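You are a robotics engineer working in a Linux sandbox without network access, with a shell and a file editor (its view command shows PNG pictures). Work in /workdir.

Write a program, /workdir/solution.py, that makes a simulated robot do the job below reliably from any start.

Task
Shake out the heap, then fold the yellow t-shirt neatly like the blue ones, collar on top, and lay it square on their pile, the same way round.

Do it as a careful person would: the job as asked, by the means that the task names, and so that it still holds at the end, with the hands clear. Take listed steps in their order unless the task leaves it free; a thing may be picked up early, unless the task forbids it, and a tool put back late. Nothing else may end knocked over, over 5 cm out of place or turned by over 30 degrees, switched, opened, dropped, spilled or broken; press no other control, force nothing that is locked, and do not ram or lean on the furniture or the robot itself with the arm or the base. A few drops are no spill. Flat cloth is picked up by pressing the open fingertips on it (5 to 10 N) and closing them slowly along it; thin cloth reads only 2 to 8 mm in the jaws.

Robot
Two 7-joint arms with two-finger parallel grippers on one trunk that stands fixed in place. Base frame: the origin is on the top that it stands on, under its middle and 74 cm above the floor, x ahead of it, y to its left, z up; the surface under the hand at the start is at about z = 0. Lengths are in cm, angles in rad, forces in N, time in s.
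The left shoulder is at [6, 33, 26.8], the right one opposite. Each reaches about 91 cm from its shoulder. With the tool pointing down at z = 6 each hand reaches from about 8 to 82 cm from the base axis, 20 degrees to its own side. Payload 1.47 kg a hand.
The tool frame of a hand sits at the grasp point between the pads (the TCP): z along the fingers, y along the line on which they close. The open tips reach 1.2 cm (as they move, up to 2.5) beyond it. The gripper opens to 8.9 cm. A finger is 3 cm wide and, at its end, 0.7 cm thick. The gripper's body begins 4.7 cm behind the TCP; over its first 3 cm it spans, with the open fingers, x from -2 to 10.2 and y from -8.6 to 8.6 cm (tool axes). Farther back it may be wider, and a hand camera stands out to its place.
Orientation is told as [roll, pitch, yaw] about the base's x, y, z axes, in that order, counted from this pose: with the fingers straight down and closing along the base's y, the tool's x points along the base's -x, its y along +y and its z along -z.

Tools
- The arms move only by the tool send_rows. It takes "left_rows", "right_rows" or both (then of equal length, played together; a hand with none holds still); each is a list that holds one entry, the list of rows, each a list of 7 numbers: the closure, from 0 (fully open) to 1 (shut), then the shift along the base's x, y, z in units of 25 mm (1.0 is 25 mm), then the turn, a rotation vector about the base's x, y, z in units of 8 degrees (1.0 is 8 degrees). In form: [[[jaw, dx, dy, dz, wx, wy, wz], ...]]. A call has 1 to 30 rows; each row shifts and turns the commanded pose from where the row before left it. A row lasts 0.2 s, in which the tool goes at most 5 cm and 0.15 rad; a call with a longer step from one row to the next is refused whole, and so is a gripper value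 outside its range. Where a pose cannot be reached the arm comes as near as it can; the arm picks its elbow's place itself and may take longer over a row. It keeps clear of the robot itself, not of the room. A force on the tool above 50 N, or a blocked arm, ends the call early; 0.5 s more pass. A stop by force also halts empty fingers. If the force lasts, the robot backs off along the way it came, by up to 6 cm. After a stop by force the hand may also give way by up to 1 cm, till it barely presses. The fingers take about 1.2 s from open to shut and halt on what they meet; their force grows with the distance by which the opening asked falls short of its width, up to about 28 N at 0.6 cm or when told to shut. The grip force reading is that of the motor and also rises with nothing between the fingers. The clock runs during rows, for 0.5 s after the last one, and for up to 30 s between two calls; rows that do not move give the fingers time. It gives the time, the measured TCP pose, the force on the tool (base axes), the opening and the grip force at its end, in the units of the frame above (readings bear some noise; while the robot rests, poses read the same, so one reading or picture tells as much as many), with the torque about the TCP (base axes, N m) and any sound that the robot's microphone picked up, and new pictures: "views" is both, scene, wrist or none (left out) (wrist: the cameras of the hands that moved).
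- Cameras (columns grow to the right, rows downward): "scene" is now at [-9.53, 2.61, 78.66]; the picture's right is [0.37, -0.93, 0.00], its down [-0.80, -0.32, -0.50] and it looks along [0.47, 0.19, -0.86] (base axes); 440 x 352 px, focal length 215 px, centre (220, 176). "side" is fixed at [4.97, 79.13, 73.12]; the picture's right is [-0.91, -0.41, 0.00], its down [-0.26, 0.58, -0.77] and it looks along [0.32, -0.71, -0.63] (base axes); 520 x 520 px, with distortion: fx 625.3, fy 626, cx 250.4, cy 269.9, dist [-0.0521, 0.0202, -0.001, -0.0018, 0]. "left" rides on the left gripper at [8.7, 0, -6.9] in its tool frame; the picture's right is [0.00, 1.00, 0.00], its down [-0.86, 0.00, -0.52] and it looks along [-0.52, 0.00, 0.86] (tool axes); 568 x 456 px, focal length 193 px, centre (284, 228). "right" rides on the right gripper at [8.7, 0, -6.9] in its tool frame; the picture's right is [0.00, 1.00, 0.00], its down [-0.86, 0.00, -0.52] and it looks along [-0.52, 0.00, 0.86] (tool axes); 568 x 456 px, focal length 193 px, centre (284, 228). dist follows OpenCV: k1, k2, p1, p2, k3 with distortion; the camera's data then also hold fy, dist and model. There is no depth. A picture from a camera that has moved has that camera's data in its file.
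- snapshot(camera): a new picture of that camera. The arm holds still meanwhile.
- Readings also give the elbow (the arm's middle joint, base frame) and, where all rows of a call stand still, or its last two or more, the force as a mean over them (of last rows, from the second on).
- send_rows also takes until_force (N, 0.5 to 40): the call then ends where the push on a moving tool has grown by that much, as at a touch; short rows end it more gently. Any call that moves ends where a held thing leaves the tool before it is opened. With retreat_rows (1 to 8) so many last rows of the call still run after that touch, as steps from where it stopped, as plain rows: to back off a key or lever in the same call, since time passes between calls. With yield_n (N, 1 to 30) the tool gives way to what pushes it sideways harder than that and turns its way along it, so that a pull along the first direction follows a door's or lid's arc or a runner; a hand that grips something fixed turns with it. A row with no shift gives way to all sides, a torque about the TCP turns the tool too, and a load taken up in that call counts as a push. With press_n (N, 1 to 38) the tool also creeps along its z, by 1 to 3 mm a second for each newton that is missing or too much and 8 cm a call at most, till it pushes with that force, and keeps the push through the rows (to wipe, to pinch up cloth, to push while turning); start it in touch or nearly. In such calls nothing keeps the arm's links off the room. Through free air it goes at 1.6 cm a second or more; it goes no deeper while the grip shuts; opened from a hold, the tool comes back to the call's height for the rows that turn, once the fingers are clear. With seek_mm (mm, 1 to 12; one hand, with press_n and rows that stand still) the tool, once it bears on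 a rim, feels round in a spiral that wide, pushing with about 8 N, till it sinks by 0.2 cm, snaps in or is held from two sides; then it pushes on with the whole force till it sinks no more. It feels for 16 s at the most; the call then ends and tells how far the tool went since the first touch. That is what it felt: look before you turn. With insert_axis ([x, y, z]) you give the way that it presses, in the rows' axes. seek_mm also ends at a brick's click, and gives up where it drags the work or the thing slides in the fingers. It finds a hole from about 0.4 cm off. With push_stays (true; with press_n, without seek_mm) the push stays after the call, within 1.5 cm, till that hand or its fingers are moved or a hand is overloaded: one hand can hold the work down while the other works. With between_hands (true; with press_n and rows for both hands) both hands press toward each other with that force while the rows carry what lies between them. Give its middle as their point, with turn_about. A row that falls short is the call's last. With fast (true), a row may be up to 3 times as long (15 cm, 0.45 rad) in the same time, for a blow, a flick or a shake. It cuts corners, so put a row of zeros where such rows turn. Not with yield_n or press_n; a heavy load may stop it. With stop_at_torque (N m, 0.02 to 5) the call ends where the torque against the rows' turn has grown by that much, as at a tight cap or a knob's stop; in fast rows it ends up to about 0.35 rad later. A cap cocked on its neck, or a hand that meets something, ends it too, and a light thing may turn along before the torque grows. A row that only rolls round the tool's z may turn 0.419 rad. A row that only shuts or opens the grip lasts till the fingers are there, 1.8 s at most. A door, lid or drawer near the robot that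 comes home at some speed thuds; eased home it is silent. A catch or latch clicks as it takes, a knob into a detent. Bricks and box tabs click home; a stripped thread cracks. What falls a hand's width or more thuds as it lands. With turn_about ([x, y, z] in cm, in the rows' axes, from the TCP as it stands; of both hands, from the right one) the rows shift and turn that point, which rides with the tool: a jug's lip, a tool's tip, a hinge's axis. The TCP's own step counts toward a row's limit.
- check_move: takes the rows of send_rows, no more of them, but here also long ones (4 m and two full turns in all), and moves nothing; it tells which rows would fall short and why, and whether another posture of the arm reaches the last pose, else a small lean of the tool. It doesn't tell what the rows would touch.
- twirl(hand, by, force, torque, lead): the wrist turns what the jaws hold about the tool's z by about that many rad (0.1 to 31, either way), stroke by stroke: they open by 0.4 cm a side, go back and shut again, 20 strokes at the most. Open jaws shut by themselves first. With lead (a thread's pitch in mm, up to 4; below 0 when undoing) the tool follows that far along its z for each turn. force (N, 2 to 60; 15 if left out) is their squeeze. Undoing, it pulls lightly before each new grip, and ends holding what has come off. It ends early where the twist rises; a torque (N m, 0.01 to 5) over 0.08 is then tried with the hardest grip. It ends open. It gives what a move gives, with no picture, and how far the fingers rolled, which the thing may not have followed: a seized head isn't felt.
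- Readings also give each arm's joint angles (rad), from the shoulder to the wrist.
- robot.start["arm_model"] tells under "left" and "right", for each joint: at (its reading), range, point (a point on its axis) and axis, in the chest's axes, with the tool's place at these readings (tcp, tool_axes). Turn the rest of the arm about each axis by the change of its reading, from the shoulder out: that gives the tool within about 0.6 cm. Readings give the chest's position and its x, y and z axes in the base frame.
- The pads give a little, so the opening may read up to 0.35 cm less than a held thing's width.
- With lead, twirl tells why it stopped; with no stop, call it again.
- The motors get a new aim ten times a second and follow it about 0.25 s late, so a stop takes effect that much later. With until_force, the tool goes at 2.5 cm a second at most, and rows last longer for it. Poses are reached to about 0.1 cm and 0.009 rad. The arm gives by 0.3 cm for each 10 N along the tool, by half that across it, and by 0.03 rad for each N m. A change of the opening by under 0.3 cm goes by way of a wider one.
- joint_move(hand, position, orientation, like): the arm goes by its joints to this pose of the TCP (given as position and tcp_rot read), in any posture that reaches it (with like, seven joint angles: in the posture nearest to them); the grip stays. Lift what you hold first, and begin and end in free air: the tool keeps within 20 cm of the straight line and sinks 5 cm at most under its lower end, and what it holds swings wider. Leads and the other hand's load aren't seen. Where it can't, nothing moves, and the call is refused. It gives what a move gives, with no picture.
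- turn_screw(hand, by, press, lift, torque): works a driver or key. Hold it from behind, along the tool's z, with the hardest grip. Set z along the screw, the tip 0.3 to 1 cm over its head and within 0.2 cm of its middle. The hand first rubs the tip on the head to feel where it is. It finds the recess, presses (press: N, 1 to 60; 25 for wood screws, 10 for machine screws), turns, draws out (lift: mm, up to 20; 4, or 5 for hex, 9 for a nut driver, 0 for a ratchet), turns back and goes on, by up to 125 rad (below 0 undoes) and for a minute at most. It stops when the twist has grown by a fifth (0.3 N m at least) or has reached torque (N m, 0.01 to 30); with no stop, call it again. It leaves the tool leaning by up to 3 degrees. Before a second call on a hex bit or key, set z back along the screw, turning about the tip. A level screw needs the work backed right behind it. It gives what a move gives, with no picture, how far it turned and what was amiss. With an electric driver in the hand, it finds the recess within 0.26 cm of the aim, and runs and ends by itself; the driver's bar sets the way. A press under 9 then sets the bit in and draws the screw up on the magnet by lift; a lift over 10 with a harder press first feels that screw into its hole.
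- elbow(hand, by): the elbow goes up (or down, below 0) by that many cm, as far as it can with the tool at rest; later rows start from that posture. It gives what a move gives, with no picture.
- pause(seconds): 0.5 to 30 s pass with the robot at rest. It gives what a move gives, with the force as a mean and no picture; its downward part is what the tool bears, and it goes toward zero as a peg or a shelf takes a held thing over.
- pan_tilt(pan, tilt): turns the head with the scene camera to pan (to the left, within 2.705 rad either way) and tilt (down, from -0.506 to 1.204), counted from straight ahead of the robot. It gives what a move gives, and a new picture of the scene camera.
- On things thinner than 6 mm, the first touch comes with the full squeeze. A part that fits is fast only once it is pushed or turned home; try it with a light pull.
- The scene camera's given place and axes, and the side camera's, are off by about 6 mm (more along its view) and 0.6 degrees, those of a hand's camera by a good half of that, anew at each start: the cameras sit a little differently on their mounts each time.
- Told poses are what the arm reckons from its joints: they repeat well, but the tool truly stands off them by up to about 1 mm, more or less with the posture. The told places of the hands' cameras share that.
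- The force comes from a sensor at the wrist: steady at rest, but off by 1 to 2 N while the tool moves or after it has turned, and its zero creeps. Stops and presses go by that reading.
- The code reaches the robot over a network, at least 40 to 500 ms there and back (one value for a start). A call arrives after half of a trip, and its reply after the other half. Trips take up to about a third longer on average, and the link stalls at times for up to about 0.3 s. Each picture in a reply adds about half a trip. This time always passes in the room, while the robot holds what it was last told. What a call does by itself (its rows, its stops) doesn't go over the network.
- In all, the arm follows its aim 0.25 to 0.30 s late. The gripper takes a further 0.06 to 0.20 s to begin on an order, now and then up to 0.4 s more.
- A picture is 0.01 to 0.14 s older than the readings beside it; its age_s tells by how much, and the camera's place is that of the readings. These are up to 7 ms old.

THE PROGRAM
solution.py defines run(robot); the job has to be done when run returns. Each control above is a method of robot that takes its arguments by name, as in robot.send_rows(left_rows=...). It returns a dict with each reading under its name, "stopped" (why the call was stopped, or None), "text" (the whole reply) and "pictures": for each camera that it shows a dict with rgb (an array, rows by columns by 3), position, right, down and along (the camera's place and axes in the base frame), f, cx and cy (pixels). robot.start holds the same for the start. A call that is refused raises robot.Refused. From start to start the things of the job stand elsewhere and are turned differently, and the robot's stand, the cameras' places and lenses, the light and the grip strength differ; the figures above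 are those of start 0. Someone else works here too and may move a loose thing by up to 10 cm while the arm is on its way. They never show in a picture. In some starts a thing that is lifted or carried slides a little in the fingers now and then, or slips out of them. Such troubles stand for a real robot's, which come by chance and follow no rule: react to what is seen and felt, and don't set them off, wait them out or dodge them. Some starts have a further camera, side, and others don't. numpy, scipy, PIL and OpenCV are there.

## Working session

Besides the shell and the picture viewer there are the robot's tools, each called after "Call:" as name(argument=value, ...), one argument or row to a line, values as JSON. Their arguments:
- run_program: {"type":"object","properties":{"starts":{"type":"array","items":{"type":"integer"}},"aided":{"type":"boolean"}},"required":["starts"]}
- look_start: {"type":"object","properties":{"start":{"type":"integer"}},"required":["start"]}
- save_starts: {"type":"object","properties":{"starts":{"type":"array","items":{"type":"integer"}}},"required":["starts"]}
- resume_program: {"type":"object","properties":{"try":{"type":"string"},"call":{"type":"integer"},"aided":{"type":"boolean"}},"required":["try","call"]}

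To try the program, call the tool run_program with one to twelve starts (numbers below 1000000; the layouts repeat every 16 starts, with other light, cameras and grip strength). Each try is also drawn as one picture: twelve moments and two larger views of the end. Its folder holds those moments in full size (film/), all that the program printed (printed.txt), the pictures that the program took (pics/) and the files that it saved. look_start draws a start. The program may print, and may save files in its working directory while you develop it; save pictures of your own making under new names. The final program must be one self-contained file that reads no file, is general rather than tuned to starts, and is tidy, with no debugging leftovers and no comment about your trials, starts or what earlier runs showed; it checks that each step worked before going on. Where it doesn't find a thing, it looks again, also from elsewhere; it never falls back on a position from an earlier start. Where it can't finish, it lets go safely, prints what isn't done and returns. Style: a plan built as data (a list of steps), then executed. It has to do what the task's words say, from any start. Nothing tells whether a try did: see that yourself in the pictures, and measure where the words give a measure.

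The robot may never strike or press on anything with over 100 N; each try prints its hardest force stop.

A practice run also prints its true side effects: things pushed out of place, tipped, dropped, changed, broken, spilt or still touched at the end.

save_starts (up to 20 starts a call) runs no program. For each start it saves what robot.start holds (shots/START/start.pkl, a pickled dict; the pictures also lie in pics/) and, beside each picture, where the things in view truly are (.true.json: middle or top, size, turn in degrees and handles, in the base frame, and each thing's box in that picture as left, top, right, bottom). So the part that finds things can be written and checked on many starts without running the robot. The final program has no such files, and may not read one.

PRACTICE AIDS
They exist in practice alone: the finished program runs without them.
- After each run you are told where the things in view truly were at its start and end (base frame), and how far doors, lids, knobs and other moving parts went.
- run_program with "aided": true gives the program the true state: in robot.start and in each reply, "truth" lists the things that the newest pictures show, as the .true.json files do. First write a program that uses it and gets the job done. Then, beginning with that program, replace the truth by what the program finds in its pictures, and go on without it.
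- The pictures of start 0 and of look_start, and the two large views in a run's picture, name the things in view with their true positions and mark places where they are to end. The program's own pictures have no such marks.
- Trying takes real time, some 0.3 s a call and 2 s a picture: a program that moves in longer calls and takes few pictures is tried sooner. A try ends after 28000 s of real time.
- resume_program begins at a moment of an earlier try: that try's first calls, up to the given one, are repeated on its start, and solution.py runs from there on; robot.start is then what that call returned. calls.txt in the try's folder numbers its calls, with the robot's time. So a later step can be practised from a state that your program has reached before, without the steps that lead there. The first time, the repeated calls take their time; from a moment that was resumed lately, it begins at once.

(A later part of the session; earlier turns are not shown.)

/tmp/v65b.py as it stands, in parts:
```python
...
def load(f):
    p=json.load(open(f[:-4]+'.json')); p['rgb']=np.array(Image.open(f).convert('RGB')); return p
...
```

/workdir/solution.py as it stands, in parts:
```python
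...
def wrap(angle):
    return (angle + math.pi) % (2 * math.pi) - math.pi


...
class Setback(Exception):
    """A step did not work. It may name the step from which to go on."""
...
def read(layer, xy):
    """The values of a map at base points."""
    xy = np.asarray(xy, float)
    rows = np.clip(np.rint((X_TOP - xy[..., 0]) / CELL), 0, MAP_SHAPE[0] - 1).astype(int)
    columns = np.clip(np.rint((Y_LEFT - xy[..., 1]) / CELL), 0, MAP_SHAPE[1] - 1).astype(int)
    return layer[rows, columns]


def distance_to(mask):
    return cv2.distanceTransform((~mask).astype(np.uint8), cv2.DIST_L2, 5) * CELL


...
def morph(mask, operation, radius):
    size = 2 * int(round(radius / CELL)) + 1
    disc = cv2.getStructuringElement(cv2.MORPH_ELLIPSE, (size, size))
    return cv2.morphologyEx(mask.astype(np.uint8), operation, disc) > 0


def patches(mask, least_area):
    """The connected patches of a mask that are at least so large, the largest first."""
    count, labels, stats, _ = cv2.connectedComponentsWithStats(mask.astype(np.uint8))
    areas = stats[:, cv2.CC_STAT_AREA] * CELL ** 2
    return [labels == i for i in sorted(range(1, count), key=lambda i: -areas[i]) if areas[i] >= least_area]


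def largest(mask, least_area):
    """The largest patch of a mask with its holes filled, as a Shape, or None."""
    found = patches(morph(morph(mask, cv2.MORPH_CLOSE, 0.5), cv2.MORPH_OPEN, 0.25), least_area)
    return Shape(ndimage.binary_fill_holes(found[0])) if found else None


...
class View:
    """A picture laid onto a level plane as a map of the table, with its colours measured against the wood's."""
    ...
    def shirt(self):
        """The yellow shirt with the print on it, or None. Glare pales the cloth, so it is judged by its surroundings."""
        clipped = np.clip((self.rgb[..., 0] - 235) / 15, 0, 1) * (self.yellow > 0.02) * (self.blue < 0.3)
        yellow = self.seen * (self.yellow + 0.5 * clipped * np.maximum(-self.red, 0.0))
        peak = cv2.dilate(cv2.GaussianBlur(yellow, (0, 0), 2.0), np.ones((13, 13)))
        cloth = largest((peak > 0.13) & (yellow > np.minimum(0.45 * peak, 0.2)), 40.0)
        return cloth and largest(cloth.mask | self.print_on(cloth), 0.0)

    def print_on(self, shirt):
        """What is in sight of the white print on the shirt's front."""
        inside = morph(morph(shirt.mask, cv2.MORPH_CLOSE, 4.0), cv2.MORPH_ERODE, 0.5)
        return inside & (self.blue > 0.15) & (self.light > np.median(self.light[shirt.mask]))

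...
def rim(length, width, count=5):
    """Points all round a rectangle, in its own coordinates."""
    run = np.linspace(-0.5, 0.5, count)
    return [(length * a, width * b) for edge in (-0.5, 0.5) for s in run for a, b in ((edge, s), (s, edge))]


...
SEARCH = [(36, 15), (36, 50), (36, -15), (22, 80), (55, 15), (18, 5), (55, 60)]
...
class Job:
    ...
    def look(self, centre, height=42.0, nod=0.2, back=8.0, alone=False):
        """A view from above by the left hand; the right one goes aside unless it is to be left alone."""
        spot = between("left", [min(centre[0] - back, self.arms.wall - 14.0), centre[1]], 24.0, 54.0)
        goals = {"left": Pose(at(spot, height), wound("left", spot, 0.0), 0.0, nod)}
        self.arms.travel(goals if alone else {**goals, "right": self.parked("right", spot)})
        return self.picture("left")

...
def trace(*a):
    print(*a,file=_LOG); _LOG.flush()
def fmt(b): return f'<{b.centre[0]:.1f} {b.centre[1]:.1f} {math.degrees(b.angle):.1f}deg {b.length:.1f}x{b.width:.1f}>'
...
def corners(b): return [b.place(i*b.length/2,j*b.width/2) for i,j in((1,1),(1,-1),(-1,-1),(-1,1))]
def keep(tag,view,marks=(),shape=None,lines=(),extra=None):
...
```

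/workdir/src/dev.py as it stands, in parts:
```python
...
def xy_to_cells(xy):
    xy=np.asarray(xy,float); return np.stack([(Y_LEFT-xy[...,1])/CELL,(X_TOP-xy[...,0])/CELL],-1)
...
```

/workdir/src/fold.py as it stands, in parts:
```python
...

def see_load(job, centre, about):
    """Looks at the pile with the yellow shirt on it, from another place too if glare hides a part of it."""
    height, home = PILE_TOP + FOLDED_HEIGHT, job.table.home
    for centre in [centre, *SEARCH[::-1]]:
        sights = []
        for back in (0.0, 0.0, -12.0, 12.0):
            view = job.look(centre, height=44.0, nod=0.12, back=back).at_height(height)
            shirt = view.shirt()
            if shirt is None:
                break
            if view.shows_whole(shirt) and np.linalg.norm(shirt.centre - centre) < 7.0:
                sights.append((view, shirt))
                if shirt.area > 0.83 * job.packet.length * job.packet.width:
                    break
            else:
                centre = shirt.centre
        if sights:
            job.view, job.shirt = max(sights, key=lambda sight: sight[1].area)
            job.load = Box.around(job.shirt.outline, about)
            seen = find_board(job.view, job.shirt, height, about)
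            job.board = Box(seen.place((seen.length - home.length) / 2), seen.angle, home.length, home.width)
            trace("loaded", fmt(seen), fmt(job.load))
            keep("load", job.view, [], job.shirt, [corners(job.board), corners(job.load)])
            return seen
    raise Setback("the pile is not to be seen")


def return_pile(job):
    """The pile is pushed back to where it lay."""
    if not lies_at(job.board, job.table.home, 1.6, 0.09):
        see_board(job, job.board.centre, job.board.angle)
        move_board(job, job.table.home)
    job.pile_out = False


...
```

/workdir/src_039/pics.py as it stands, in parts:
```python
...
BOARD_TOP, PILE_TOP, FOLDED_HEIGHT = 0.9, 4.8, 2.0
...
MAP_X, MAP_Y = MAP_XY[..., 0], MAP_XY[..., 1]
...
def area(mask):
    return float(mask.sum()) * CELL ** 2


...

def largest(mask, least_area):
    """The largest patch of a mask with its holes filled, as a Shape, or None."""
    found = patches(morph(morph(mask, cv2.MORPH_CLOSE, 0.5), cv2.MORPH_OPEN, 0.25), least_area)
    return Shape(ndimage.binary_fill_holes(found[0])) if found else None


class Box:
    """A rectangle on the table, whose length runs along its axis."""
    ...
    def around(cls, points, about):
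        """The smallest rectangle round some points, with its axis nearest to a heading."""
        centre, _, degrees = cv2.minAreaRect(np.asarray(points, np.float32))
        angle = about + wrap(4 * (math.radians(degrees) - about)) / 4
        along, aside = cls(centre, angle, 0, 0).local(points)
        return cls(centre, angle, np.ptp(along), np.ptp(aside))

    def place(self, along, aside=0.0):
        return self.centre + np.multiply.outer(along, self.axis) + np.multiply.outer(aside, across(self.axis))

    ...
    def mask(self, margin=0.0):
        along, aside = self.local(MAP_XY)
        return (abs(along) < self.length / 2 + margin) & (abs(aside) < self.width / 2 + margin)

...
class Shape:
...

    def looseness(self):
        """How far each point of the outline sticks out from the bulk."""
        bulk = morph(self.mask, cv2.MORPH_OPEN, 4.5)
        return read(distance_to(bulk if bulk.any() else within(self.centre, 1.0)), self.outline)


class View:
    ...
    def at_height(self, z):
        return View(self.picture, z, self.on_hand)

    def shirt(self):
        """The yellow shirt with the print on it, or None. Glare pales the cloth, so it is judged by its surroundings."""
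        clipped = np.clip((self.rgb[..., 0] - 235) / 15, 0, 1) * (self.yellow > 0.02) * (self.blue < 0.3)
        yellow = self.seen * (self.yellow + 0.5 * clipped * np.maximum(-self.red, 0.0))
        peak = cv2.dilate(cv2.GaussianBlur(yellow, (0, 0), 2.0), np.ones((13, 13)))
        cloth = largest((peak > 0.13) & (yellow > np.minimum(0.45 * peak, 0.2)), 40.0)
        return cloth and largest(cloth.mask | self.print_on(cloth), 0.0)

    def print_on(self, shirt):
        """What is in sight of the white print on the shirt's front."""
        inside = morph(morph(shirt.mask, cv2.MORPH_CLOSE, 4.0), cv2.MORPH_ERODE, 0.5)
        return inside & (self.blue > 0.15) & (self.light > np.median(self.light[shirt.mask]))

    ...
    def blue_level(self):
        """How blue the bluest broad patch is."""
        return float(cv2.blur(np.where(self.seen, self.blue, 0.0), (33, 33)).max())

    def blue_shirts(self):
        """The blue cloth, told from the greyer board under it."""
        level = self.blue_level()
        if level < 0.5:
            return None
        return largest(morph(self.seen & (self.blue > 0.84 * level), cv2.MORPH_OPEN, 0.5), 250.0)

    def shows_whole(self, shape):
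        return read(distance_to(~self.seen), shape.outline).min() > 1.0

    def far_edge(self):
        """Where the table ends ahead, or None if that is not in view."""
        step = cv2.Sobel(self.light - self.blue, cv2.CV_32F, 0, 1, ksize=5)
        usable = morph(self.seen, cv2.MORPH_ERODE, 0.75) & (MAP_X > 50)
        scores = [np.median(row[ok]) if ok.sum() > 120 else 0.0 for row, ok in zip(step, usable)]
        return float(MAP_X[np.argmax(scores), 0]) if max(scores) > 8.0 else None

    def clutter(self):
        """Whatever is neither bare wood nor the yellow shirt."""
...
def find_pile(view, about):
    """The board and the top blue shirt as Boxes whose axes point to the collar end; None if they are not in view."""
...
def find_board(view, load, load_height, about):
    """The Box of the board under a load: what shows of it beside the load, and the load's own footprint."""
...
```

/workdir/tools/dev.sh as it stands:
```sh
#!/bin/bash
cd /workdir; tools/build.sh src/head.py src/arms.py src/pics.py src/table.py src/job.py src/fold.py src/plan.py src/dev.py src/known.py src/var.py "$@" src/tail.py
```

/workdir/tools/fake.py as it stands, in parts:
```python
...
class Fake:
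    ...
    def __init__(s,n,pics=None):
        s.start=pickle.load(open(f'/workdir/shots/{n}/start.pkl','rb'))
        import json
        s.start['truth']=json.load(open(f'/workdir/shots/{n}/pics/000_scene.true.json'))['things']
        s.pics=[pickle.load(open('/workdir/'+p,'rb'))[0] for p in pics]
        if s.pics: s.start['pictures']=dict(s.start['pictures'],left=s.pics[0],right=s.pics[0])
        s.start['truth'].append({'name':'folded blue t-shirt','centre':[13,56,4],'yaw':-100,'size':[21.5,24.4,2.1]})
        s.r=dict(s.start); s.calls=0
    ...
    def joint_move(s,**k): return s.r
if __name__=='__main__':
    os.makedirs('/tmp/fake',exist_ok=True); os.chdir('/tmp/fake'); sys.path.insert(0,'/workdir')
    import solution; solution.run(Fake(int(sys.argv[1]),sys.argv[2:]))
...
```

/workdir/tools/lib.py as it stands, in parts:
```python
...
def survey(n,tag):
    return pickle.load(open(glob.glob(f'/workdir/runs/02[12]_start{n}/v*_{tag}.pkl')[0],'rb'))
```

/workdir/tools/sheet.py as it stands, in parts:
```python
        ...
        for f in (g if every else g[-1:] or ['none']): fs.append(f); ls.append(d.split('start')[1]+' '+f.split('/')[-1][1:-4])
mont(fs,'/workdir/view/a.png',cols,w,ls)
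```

```bash
cd /workdir; cat > /tmp/gain.py <<'E'
import sys,os,json,glob,pickle,collections
sys.path.insert(0,'/workdir'); os.makedirs('/tmp/fake',exist_ok=True); os.chdir('/tmp/fake')
import solution as S, numpy as np, cv2
cv2.setNumThreads(1)
from multiprocessing import Pool
def finish(v,y,floor,strongest=False):
    blur=cv2.GaussianBlur(y,(0,0),2.0); peak=cv2.dilate(blur,np.ones((13,13)))
    m=(peak>floor)&(y>np.minimum(0.45*peak,0.2))
    if strongest:
        ps=S.patches(S.morph(S.morph(m,cv2.MORPH_CLOSE,0.5),cv2.MORPH_OPEN,0.25),40.0)
        if not ps: return None
        m=max(ps,key=lambda p:(y[p]**3).sum())
    c=S.largest(m,40.0)
    return c and S.largest(c.mask|v.print_on(c),0.0)
def clip(v): return np.clip((v.rgb[...,0]-235)/15,0,1)
def A(v): return v.shirt()
def unb(v): return v.seen*(v.yellow-0.7*np.clip((v.rgb[...,0]-245)/8,0,1)*np.maximum(-v.red,0))
def B(v): return finish(v,unb(v),0.13,True)
def C(v): return finish(v,unb(v),0.13-0.05*clip(v),True)
def D(v): return finish(v,unb(v),0.09,True)
def E(v):
    y=unb(v); return finish(v,y,np.clip(0.33*cv2.blur(y,(17,17)).max(),0.06,0.13),True)
CAND=dict(A=A,B=B,C=C,D=D,E=E)
Z=dict(load=6.8,flat=0.5,packet=2.0,heap=1.0)
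def items():
    out=[]
    for d in sorted(glob.glob('/workdir/runs/0*_start*')):
        if not any('/'+k in d for k in('026','029','031','039')): continue
        for tag,i in (('load',-1),('flat',-1),('heap',0)):
            fs=sorted(glob.glob(d+f'/v*_{tag}.pkl'))
            if fs and (tag=='load' or int(d.split('start')[1])%2): out.append((fs[i],tag))
    return out
def bright(p,v,red):
    g=red/np.median(v.rgb[v.table][:,0]); return dict(p,rgb=np.clip(np.asarray(p['rgb'],np.float32)*g,0,255))
def one(it):
    f,tag=it; p=pickle.load(open(f,'rb'))[0]; v=S.View(p,Z[tag]); ref=v.shirt(); res=[]
    if ref is None: return res
    for red in (0,235,255):
        w=S.View(bright(p,v,red),Z[tag]) if red else v
        for k,fn in CAND.items():
            s=fn(w)
            err=99 if s is None else max(S.read(S.distance_to(ref.mask),s.outline).max(),S.read(S.distance_to(s.mask),ref.outline).max())
            res.append((tag,red,k,float(err),f[14:]))
    return res
if __name__=='__main__':
    R=sum(Pool(2).map(one,items()),[]); pickle.dump(R,open('/tmp/gain.pkl','wb'))
    T=collections.defaultdict(list)
    for tag,red,k,e,f in R: T[tag,red,k].append(e)
    for tag in('load','flat','heap'):
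        for red in(0,235,255):
            print(tag,red,len(T[tag,red,'A']),*[f"{k}: >0.8:{(np.array(T[tag,red,k])>0.8).sum()} >3:{(np.array(T[tag,red,k])>3).sum()} |" for k in CAND])
E
time timeout 500 python3 /tmp/gain.py
```

```text
load 0 34 A: >0.8:0 >3:0 | B: >0.8:6 >3:5 | C: >0.8:2 >3:1 | D: >0.8:5 >3:2 | E: >0.8:6 >3:5 |
load 235 34 A: >0.8:5 >3:3 | B: >0.8:11 >3:8 | C: >0.8:11 >3:8 | D: >0.8:11 >3:8 | E: >0.8:11 >3:8 |
load 255 34 A: >0.8:19 >3:7 | B: >0.8:19 >3:10 | C: >0.8:19 >3:8 | D: >0.8:19 >3:8 | E: >0.8:19 >3:10 |
flat 0 20 A: >0.8:0 >3:0 | B: >0.8:0 >3:0 | C: >0.8:0 >3:0 | D: >0.8:0 >3:0 | E: >0.8:0 >3:0 |
flat 235 20 A: >0.8:1 >3:0 | B: >0.8:2 >3:0 | C: >0.8:2 >3:0 | D: >0.8:2 >3:0 | E: >0.8:2 >3:0 |
flat 255 20 A: >0.8:0 >3:0 | B: >0.8:4 >3:0 | C: >0.8:4 >3:0 | D: >0.8:4 >3:0 | E: >0.8:4 >3:0 |
heap 0 22 A: >0.8:0 >3:0 | B: >0.8:0 >3:0 | C: >0.8:0 >3:0 | D: >0.8:0 >3:0 | E: >0.8:0 >3:0 |
heap 235 22 A: >0.8:14 >3:14 | B: >0.8:0 >3:0 | C: >0.8:0 >3:0 | D: >0.8:0 >3:0 | E: >0.8:0 >3:0 |
heap 255 22 A: >0.8:17 >3:17 | B: >0.8:0 >3:0 | C: >0.8:0 >3:0 | D: >0.8:0 >3:0 | E: >0.8:0 >3:0 |
real	0m21.389s
user	0m38.802s
sys	0m0.643s
```

```bash
cd /workdir; cat > /tmp/gain2.py <<'E'
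import sys; sys.path.insert(0,'/tmp')
from gain import *
from PIL import Image,ImageDraw
R=pickle.load(open('/tmp/gain.pkl','rb'))
bad=[(e,f,red) for tag,red,k,e,f in R if tag=='load' and k=='A' and red and e>0.8]
print([(round(e,1),f[:12],red) for e,f,red in sorted(bad)])
tiles=[]
for e,f,red in sorted(bad)[::-1][:14]:
    p=pickle.load(open('/workdir/runs/'+f,'rb'))[0]; v=S.View(p,6.8); ref=v.shirt(); w=S.View(bright(p,v,red),6.8)
    im=np.clip(w.rgb,0,255).astype(np.uint8); g=np.repeat(np.clip(unb(w)*700+60,0,255).astype(np.uint8)[...,None],3,2)
    for s,c,t in((A(w),(255,0,0),im),(C(w),(255,0,0),g)):
        if s: t[s.mask&~S.morph(s.mask,cv2.MORPH_ERODE,0.25)]=c
    a=np.rint(S.xy_to_cells(ref.centre)).astype(int)
    crop=lambda t:np.pad(t,((100,100),(100,100),(0,0)))[a[1]:a[1]+200,a[0]:a[0]+200]
    t=Image.fromarray(np.vstack([crop(im),crop(g)])).resize((270,540)); ImageDraw.Draw(t).text((3,3),f'{f[:12]} {red} {e:.1f}',fill='black'); tiles.append(t)
s=Image.new('RGB',(270*7,540*2))
for i,t in enumerate(tiles): s.paste(t,(i%7*270,i//7*540))
s.save('/workdir/view/a.png')
print([(round(e,1),f[:12],red) for tag,red,k,e,f in R if tag=='flat' and k=='B' and e>0.8])
E
timeout 200 python3 /tmp/gain2.py
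```

```text
[(1.2, '039_start49/', 235), (1.3, '039_start49/', 255), (1.3, '029_start21/', 255), (1.3, '031_start35/', 255), (1.4, '026_start4/v', 235), (1.4, '026_start4/v', 255), (1.4, '039_start54/', 255), (1.4, '031_start32/', 255), (1.5, '039_start50/', 255), (1.9, '029_start27/', 255), (2.0, '026_start14/', 255), (2.1, '026_start13/', 255), (2.4, '039_start57/', 255), (2.6, '031_start39/', 255), (3.9, '039_start58/', 235), (7.0, '026_start9/v', 255), (10.0, '026_start3/v', 255), (10.5, '031_start44/', 255), (12.0, '039_start53/', 255), (16.3, '029_start22/', 235), (16.8, '029_start22/', 255), (33.5, '039_start58/', 255), (71.4, '031_start41/', 255), (71.7, '031_start41/', 235)]
[(0.9, '026_start3/v', 235), (1.6, '026_start3/v', 255), (0.9, '026_start9/v', 235), (1.4, '026_start9/v', 255), (0.9, '029_start29/', 255), (1.0, '031_start33/', 255)]
```

View /workdir/view/a.png

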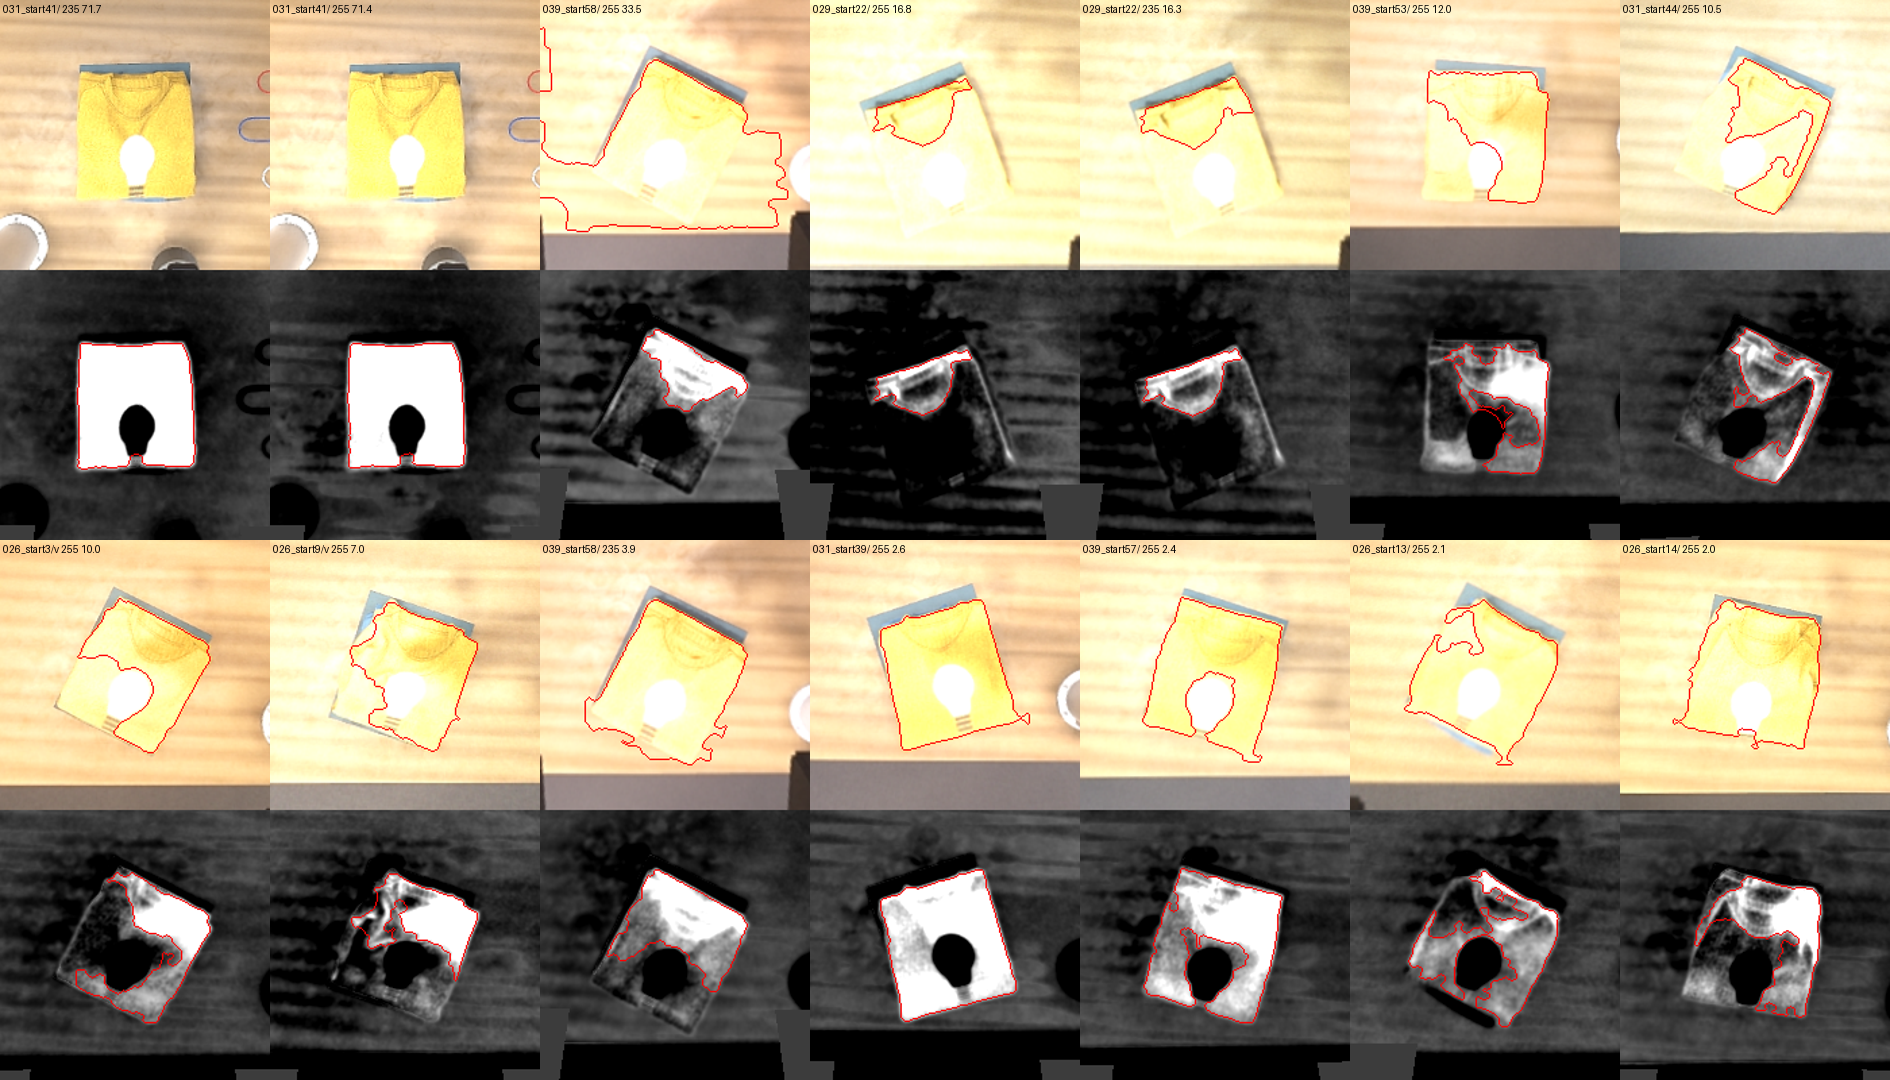

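```bash
cd /workdir; python3 - <<'E'
s=open('/tmp/gain.py').read()
s=s.replace("CAND=dict(A=A,B=B,C=C,D=D,E=E)",'''def bonus(v): return v.seen*(v.yellow+0.5*clip(v)*(v.yellow>0.02)*(v.blue<0.3)*np.maximum(-v.red,0))
def F(v): return finish(v,bonus(v),0.13,True)
def G(v):
    y=unb(v); level=cv2.blur(y,(17,17)).max()
    return finish(v,y,0.13-0.04*clip(v),True) if v.z<3 else F(v)
def H(v):
    y=v.seen*v.yellow
    return finish(v,y,0.13,True) if v.z<3 else F(v)
CAND=dict(A=A,C=C,F=F,G=G,H=H)''').replace("        for k,fn in CAND","        w.z=Z[tag]\n        for k,fn in CAND").replace("('heap',0)):","('heap',0),('packet',-1),('diag',0),('strip',-1),('line',0)):").replace("heap=1.0)","heap=1.0,diag=0.5,strip=0.5,line=1.0)").replace("in('load','flat','heap'):","in('load','flat','heap','packet','diag','strip','line'):").replace("for red in(0,235,255)","for red in(0,215,235,255)").replace("for red in (0,235,255)","for red in (0,215,235,255)")
open('/tmp/gain.py','w').write(s)
E
time timeout 550 python3 /tmp/gain.py
```

```text
load 0 34 A: >0.8:0 >3:0 | C: >0.8:2 >3:1 | F: >0.8:0 >3:0 | G: >0.8:0 >3:0 | H: >0.8:0 >3:0 |
load 215 34 A: >0.8:3 >3:1 | C: >0.8:3 >3:1 | F: >0.8:3 >3:1 | G: >0.8:3 >3:1 | H: >0.8:3 >3:1 |
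load 235 34 A: >0.8:5 >3:3 | C: >0.8:11 >3:8 | F: >0.8:4 >3:2 | G: >0.8:4 >3:2 | H: >0.8:4 >3:2 |
load 255 34 A: >0.8:19 >3:7 | C: >0.8:19 >3:8 | F: >0.8:18 >3:6 | G: >0.8:18 >3:6 | H: >0.8:18 >3:6 |
flat 0 20 A: >0.8:0 >3:0 | C: >0.8:0 >3:0 | F: >0.8:0 >3:0 | G: >0.8:0 >3:0 | H: >0.8:0 >3:0 |
flat 215 20 A: >0.8:0 >3:0 | C: >0.8:1 >3:0 | F: >0.8:0 >3:0 | G: >0.8:1 >3:0 | H: >0.8:0 >3:0 |
flat 235 20 A: >0.8:1 >3:0 | C: >0.8:2 >3:0 | F: >0.8:1 >3:0 | G: >0.8:2 >3:0 | H: >0.8:0 >3:0 |
flat 255 20 A: >0.8:0 >3:0 | C: >0.8:4 >3:0 | F: >0.8:0 >3:0 | G: >0.8:4 >3:0 | H: >0.8:1 >3:0 |
heap 0 22 A: >0.8:0 >3:0 | C: >0.8:0 >3:0 | F: >0.8:0 >3:0 | G: >0.8:0 >3:0 | H: >0.8:0 >3:0 |
heap 215 22 A: >0.8:4 >3:4 | C: >0.8:0 >3:0 | F: >0.8:0 >3:0 | G: >0.8:0 >3:0 | H: >0.8:0 >3:0 |
heap 235 22 A: >0.8:14 >3:14 | C: >0.8:0 >3:0 | F: >0.8:0 >3:0 | G: >0.8:0 >3:0 | H: >0.8:0 >3:0 |
heap 255 22 A: >0.8:17 >3:17 | C: >0.8:0 >3:0 | F: >0.8:1 >3:1 | G: >0.8:0 >3:0 | H: >0.8:0 >3:0 |
packet 0 17 A: >0.8:0 >3:0 | C: >0.8:0 >3:0 | F: >0.8:0 >3:0 | G: >0.8:0 >3:0 | H: >0.8:0 >3:0 |
packet 215 17 A: >0.8:3 >3:3 | C: >0.8:0 >3:0 | F: >0.8:0 >3:0 | G: >0.8:0 >3:0 | H: >0.8:0 >3:0 |
packet 235 17 A: >0.8:12 >3:12 | C: >0.8:0 >3:0 | F: >0.8:0 >3:0 | G: >0.8:0 >3:0 | H: >0.8:0 >3:0 |
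packet 255 17 A: >0.8:11 >3:11 | C: >0.8:0 >3:0 | F: >0.8:0 >3:0 | G: >0.8:0 >3:0 | H: >0.8:0 >3:0 |
diag 0 22 A: >0.8:0 >3:0 | C: >0.8:0 >3:0 | F: >0.8:0 >3:0 | G: >0.8:0 >3:0 | H: >0.8:0 >3:0 |
diag 215 22 A: >0.8:0 >3:0 | C: >0.8:0 >3:0 | F: >0.8:0 >3:0 | G: >0.8:0 >3:0 | H: >0.8:0 >3:0 |
diag 235 22 A: >0.8:1 >3:1 | C: >0.8:1 >3:0 | F: >0.8:1 >3:1 | G: >0.8:1 >3:0 | H: >0.8:0 >3:0 |
diag 255 22 A: >0.8:3 >3:2 | C: >0.8:4 >3:0 | F: >0.8:3 >3:2 | G: >0.8:4 >3:0 | H: >0.8:0 >3:0 |
strip 0 18 A: >0.8:0 >3:0 | C: >0.8:0 >3:0 | F: >0.8:0 >3:0 | G: >0.8:0 >3:0 | H: >0.8:0 >3:0 |
strip 215 18 A: >0.8:0 >3:0 | C: >0.8:0 >3:0 | F: >0.8:0 >3:0 | G: >0.8:0 >3:0 | H: >0.8:0 >3:0 |
strip 235 18 A: >0.8:1 >3:1 | C: >0.8:0 >3:0 | F: >0.8:0 >3:0 | G: >0.8:0 >3:0 | H: >0.8:0 >3:0 |
strip 255 18 A: >0.8:3 >3:3 | C: >0.8:2 >3:0 | F: >0.8:0 >3:0 | G: >0.8:2 >3:0 | H: >0.8:0 >3:0 |
line 0 22 A: >0.8:0 >3:0 | C: >0.8:0 >3:0 | F: >0.8:0 >3:0 | G: >0.8:0 >3:0 | H: >0.8:0 >3:0 |
line 215 22 A: >0.8:0 >3:0 | C: >0.8:0 >3:0 | F: >0.8:0 >3:0 | G: >0.8:0 >3:0 | H: >0.8:0 >3:0 |
line 235 22 A: >0.8:10 >3:10 | C: >0.8:0 >3:0 | F: >0.8:0 >3:0 | G: >0.8:0 >3:0 | H: >0.8:0 >3:0 |
line 255 22 A: >0.8:15 >3:15 | C: >0.8:0 >3:0 | F: >0.8:0 >3:0 | G: >0.8:0 >3:0 | H: >0.8:0 >3:0 |
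real	0m55.470s
user	1m41.734s
sys	0m1.377s
```

```bash
cd /workdir; cp solution.py /tmp/old_solution.py; cat > /tmp/ed.py <<'E'
def sub(f,a,b):
    s=open(f).read(); assert s.count(a)==1,(f,a,s.count(a)); open(f,'w').write(s.replace(a,b))
P='src/pics.py'
s=open(P).read()
a=s.index('    def shirt(self):'); b=s.index('    def print_on')
s=s[:a]+'''    def shirt(self, pale=False):
        """The yellow shirt with the print on it, or None. Glare pales the cloth, so it is judged by its surroundings;
        overexposed wood looks yellowish too, so the strongest patch counts. With `pale`, overexposed cloth is favoured."""
        clipped = pale * np.clip((self.rgb[..., 0] - 235) / 15, 0, 1) * (self.yellow > 0.02) * (self.blue < 0.3)
        yellow = self.seen * (self.yellow + 0.5 * clipped * np.maximum(-self.red, 0.0))
        peak = cv2.dilate(cv2.GaussianBlur(yellow, (0, 0), 2.0), np.ones((13, 13)))
        found = [patch for patch in patches(tidied((peak > 0.13) & (yellow > np.minimum(0.45 * peak, 0.2))), 40.0)
                 if pale or np.percentile(yellow[patch], 90) > 0.28]
        if not found:
            return None
        cloth = largest(max(found, key=lambda patch: np.sum(yellow[patch] ** 3)), 0.0)
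        return largest(cloth.mask | self.print_on(cloth), 0.0)

'''+s[b:]
open(P,'w').write(s)
sub(P,'''def largest(mask, least_area):''','''def tidied(mask):
    return morph(morph(mask, cv2.MORPH_CLOSE, 0.5), cv2.MORPH_OPEN, 0.25)


def largest(mask, least_area):''')
sub(P,'patches(morph(morph(mask, cv2.MORPH_CLOSE, 0.5), cv2.MORPH_OPEN, 0.25), least_area)','patches(tidied(mask), least_area)')
sub(P,'(self.light > np.median(self.light[shirt.mask]))','(self.light > np.median(self.light[shirt.mask]) - 0.01)')
sub(P,'''    def looseness(self):''','''    def likeness(self, mask):
        return area(self.mask & mask) / area(self.mask | mask)

    def looseness(self):''')
F='src/fold.py'
s=open(F).read()
a=s.index('def see_load'); b=s.index('def return_pile')
s=s[:a]+'''def see_load(job, centre, about):
    """Looks at the pile with the yellow shirt on it, and from other places too while glare blurs its outline. Gives
    the Box round all that is seen of them, and how like the folded shirt's the outline is."""
    height, home = PILE_TOP + FOLDED_HEIGHT, job.table.home
    for centre in [centre, *SEARCH[::-1]]:
        sights = []
        for ahead in (0.0, 13.0, 25.0, 0.0):
            view = job.look(centre, height=44.0, nod=0.12, back=-ahead).at_height(height)
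            shirt = view.shirt(pale=True)
            if shirt is None or not view.shows_whole(shirt):
                continue
            load = Box.around(shirt.outline, about)
            likeness = shirt.likeness(Box(load.centre, load.angle, job.packet.length, job.packet.width).mask())
            if likeness > 0.4:
                centred, centre = np.linalg.norm(load.centre - centre) < 7.0, load.centre
                sights.append((likeness, view, shirt, load))
                if centred and likeness > CLEAR_OUTLINE:
                    break
        if sights:
            likeness, job.view, job.shirt, job.load = max(sights, key=lambda sight: sight[0])
            seen = find_board(job.view, job.shirt, height, about)
            job.board = Box(seen.place((seen.length - home.length) / 2), seen.angle, home.length, home.width)
            trace("loaded", fmt(seen), fmt(job.load), [round(s[0], 2) for s in sights])
            keep("load", job.view, [], job.shirt, [corners(job.board), corners(job.load)])
            return seen, likeness
    raise Setback("the pile is not to be seen")


'''+s[b:]
open(F,'w').write(s)
E
python3 /tmp/ed.py; tools/dev.sh; cat > /tmp/gain3.py <<'E'
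import sys,os,glob,pickle,collections
sys.path.insert(0,'/workdir'); sys.path.insert(0,'/tmp'); os.chdir('/tmp/fake')
import solution as S, old_solution as O, numpy as np, cv2
cv2.setNumThreads(1)
from multiprocessing import Pool
def bright(p,red):
    if not red: return p
    v=S.View(p); g=red/np.median(v.rgb[v.table][:,0]); return dict(p,rgb=np.clip(np.asarray(p['rgb'],np.float32)*g,0,255))
L=lambda f:pickle.load(open(f,'rb'))[0]
REDS=(0,215,235,255)
def one(d):
    out=collections.defaultdict(list); g=lambda t:sorted(glob.glob(d+f'/v*_{t}.pkl'))
    for red in REDS:
        for f in g('pile')[:1]+g('pile')[-1:]:
            p=L(f); r=O.find_pile(O.View(p),0.0); n=S.find_pile(S.View(bright(p,red)),0.0)
            out['pile',red].append(99 if n is None else max(max(np.abs(a.centre-b.centre).max(),abs(a.length-b.length),abs(a.width-b.width),abs(S.wrap(a.angle-b.angle))*15) for a,b in zip(r,n)))
        for f in g('survey')[:1]:
            p=L(f); rim=lambda c:S.MAP_Y[c&(S.MAP_X<66)&(S.MAP_Y<(42 if S.MAP_Y[O.View(p).shirt().mask].mean()>20 else 22))].max(initial=-24)
            out['rim',red].append(abs(rim(O.View(p).clutter())-rim(S.View(bright(p,red)).clutter())))
        for f in g('packet')[:1]:
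            p=L(f); o=O.View(p,2.0); v=S.View(bright(p,red),2.0); a,b=o.shirt(),v.shirt()
            out['print',red].append(abs(S.area(o.print_on(a))-S.area(v.print_on(b)))/8)
            e,e2=O.View(p).far_edge(),S.View(bright(p,red)).far_edge(); out['edge',red].append(0 if e is None else 99 if e2 is None else abs(e-e2))
        for f in g('flat')[-1:]:
            p=L(f); o=O.View(p); v=S.View(bright(p,red)); a,b=o.shirt(),v.shirt()
            out['back',red].append(abs(S.area(o.print_on(a))-S.area(v.print_on(b)))/8)
            out['flat',red].append(max(S.read(S.distance_to(a.mask),b.outline).max(),S.read(S.distance_to(b.mask),a.outline).max()))
        for f in g('load')[:1]:
            p=L(f); o=O.View(p,6.8); v=S.View(bright(p,red),6.8); a,b=o.shirt(),v.shirt(True)
            out['loadprint',red].append(abs(S.area(o.print_on(a))-S.area(v.print_on(b)))/8)
            x,y=O.find_board(o,a,6.8,0),S.find_board(v,b,6.8,0); out['loadboard',red].append(max(np.abs(x.centre-y.centre).max(),abs(x.length-y.length),abs(x.width-y.width)))
        if not red and g('packet') and g('load'):
            pk=O.Box.around(O.View(L(g('packet')[-1]),2.0).shirt().outline,0)
            for f in g('load')[-4:]:
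                s=S.View(L(f),6.8).shirt(True); l=S.Box.around(s.outline,0); out['like',0].append(s.likeness(S.Box(l.centre,l.angle,pk.length,pk.width).mask()))
    return d,out
if __name__=='__main__':
    R=Pool(2).map(one,[d for d in sorted(glob.glob('/workdir/runs/0*_start*')) if any('/'+k in d for k in('029','031','039'))])
    for t in('pile','rim','edge','print','back','flat','loadprint','loadboard'):
        for red in REDS:
            es=[(e,d[-11:]) for d,o in R for e in o[t,red]]
            print(t,red,len(es),[(round(float(e),1),d[-2:]) for e,d in sorted(es)[::-1] if e>0.8][:10])
    print(np.sort([e for d,o in R for e in o['like',0]]).round(2)[:60])
E
time timeout 550 python3 /tmp/gain3.py
```

```text
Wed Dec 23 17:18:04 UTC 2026
pile 0 72 []
pile 215 72 []
pile 235 72 [(99.0, '36'), (99.0, '20'), (3.0, '22'), (0.8, '41')]
pile 255 72 [(99.0, '57'), (99.0, '52'), (99.0, '41'), (99.0, '41'), (99.0, '36'), (99.0, '36'), (99.0, '22'), (99.0, '20'), (99.0, '20'), (3.0, '54')]
rim 0 36 []
rim 215 36 [(45.8, '27'), (39.2, '18')]
rim 235 36 [(45.8, '27'), (45.0, '39'), (40.2, '35'), (40.0, '50'), (39.8, '34'), (39.2, '51'), (39.2, '19'), (39.2, '18'), (36.5, '58'), (35.0, '16')]
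rim 255 36 [(45.8, '27'), (45.0, '39'), (39.8, '34'), (39.2, '51'), (39.2, '18'), (38.2, '19'), (37.8, '55'), (37.8, '42'), (36.8, '58'), (34.8, '48')]
edge 0 29 []
edge 215 29 []
edge 235 29 []
edge 255 29 []
print 0 29 []
print 215 29 []
print 235 29 []
print 255 29 []
back 0 35 []
back 215 35 []
back 235 35 []
back 255 35 []
flat 0 35 []
flat 215 35 []
flat 235 35 [(1.0, '22')]
flat 255 35 [(1.8, '22'), (1.0, '20')]
loadprint 0 27 []
loadprint 215 27 []
loadprint 235 27 []
loadprint 255 27 [(43.0, '46')]
loadboard 0 27 []
loadboard 215 27 []
loadboard 235 27 []
loadboard 255 27 [(65.6, '46'), (1.6, '39')]
[0.55 0.59 0.79 0.79 0.89 0.9  0.9  0.9  0.9  0.91 0.91 0.92 0.92 0.92
 0.92 0.92 0.92 0.92 0.92 0.93 0.93 0.93 0.93 0.93 0.93 0.93 0.93 0.93
 0.94 0.94 0.94 0.94 0.94 0.94 0.94 0.94 0.94 0.94 0.95 0.95 0.95 0.95
 0.95 0.95 0.95 0.95 0.95 0.95 0.95 0.95 0.95 0.95 0.95 0.95 0.95 0.95
 0.95 0.95 0.95 0.95]
real	1m11.410s
user	2m9.287s
sys	0m2.159s
```

```bash
cd /workdir; cat > /tmp/gain4.py <<'E'
import sys; sys.path.insert(0,'/tmp')
from gain3 import *
from PIL import Image,ImageDraw
D=lambda n:[d for d in glob.glob(f'/workdir/runs/0*_start{n}') if any('/'+k in d for k in('029','031','039'))][0]
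tiles=[]
for n,red in((27,215),(18,215),(39,235),(50,235),(34,255),(51,255)):
    v=S.View(bright(L(glob.glob(D(n)+'/v*_survey.pkl')[0]),red)); im=np.clip(v.rgb,0,255).astype(np.uint8); im[~v.seen]//=3; c=v.clutter(); im[c]=(255,0,255)
    t=Image.fromarray(im).resize((620,343)); ImageDraw.Draw(t).text((3,3),f'{n} {red}'); tiles.append(t)
for n,red in((36,235),(20,235),(22,235),(57,255),(41,255),(52,255)):
    for f in sorted(glob.glob(D(n)+'/v*_pile.pkl'))[::len(glob.glob(D(n)+'/v*_pile.pkl'))-1]:
        p=L(f); r=O.find_pile(O.View(p),0); v=S.View(bright(p,red),4.8); m=S.find_pile(v,0)
        if m and abs(m[1].length-r[1].length)<1 and abs(m[0].length-r[0].length)<1 and abs(m[0].width-r[0].width)<1: continue
        im=np.clip(v.rgb,0,255).astype(np.uint8); g=np.repeat(np.clip(v.blue*200+30,0,255).astype(np.uint8)[...,None],3,2); s=v.blue_shirts()
        if s: g[s.mask&~S.morph(s.mask,cv2.MORPH_ERODE,0.25)]=(255,0,0)
        a=np.rint(S.xy_to_cells(r[1].centre)).astype(int); crop=lambda t:np.pad(t,((100,100),(100,100),(0,0)))[a[1]:a[1]+200,a[0]:a[0]+200]
        k=r[1].mask(-2); print(n,red,f[-13:],'level',round(v.blue_level(),2),np.percentile(v.blue[k],[5,50,95]).round(2),np.median(v.rgb[k],0))
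        t=Image.fromarray(np.hstack([crop(im),crop(g)])).resize((620,310)); ImageDraw.Draw(t).text((3,3),f'{n} {red}',fill='red'); tiles.append(t); break
s=Image.new('RGB',(620*3,343*4))
for i,t in enumerate(tiles): s.paste(t,(i%3*620,i//3*343))
s.save('/workdir/view/a.png')
E
timeout 200 python3 /tmp/gain4.py
```

```text
36 235 v025_pile.pkl level 0.89 [0.69 0.76 0.91] [162.3068  231.87457 255.     ]
20 235 v001_pile.pkl level 0.78 [0.61 0.69 0.82] [162.57101 241.39755 255.     ]
22 235 v001_pile.pkl level 0.7 [0.6  0.67 0.75] [183.18393 243.48666 255.     ]
57 255 v001_pile.pkl level 0.74 [0.56 0.61 0.8 ] [182.52286 250.63077 255.     ]
41 255 v001_pile.pkl level 0.74 [0.56 0.61 0.8 ] [186.1073  249.89056 255.     ]
52 255 v001_pile.pkl level 0.76 [0.57 0.64 0.83] [174.29599 245.88919 255.     ]
```

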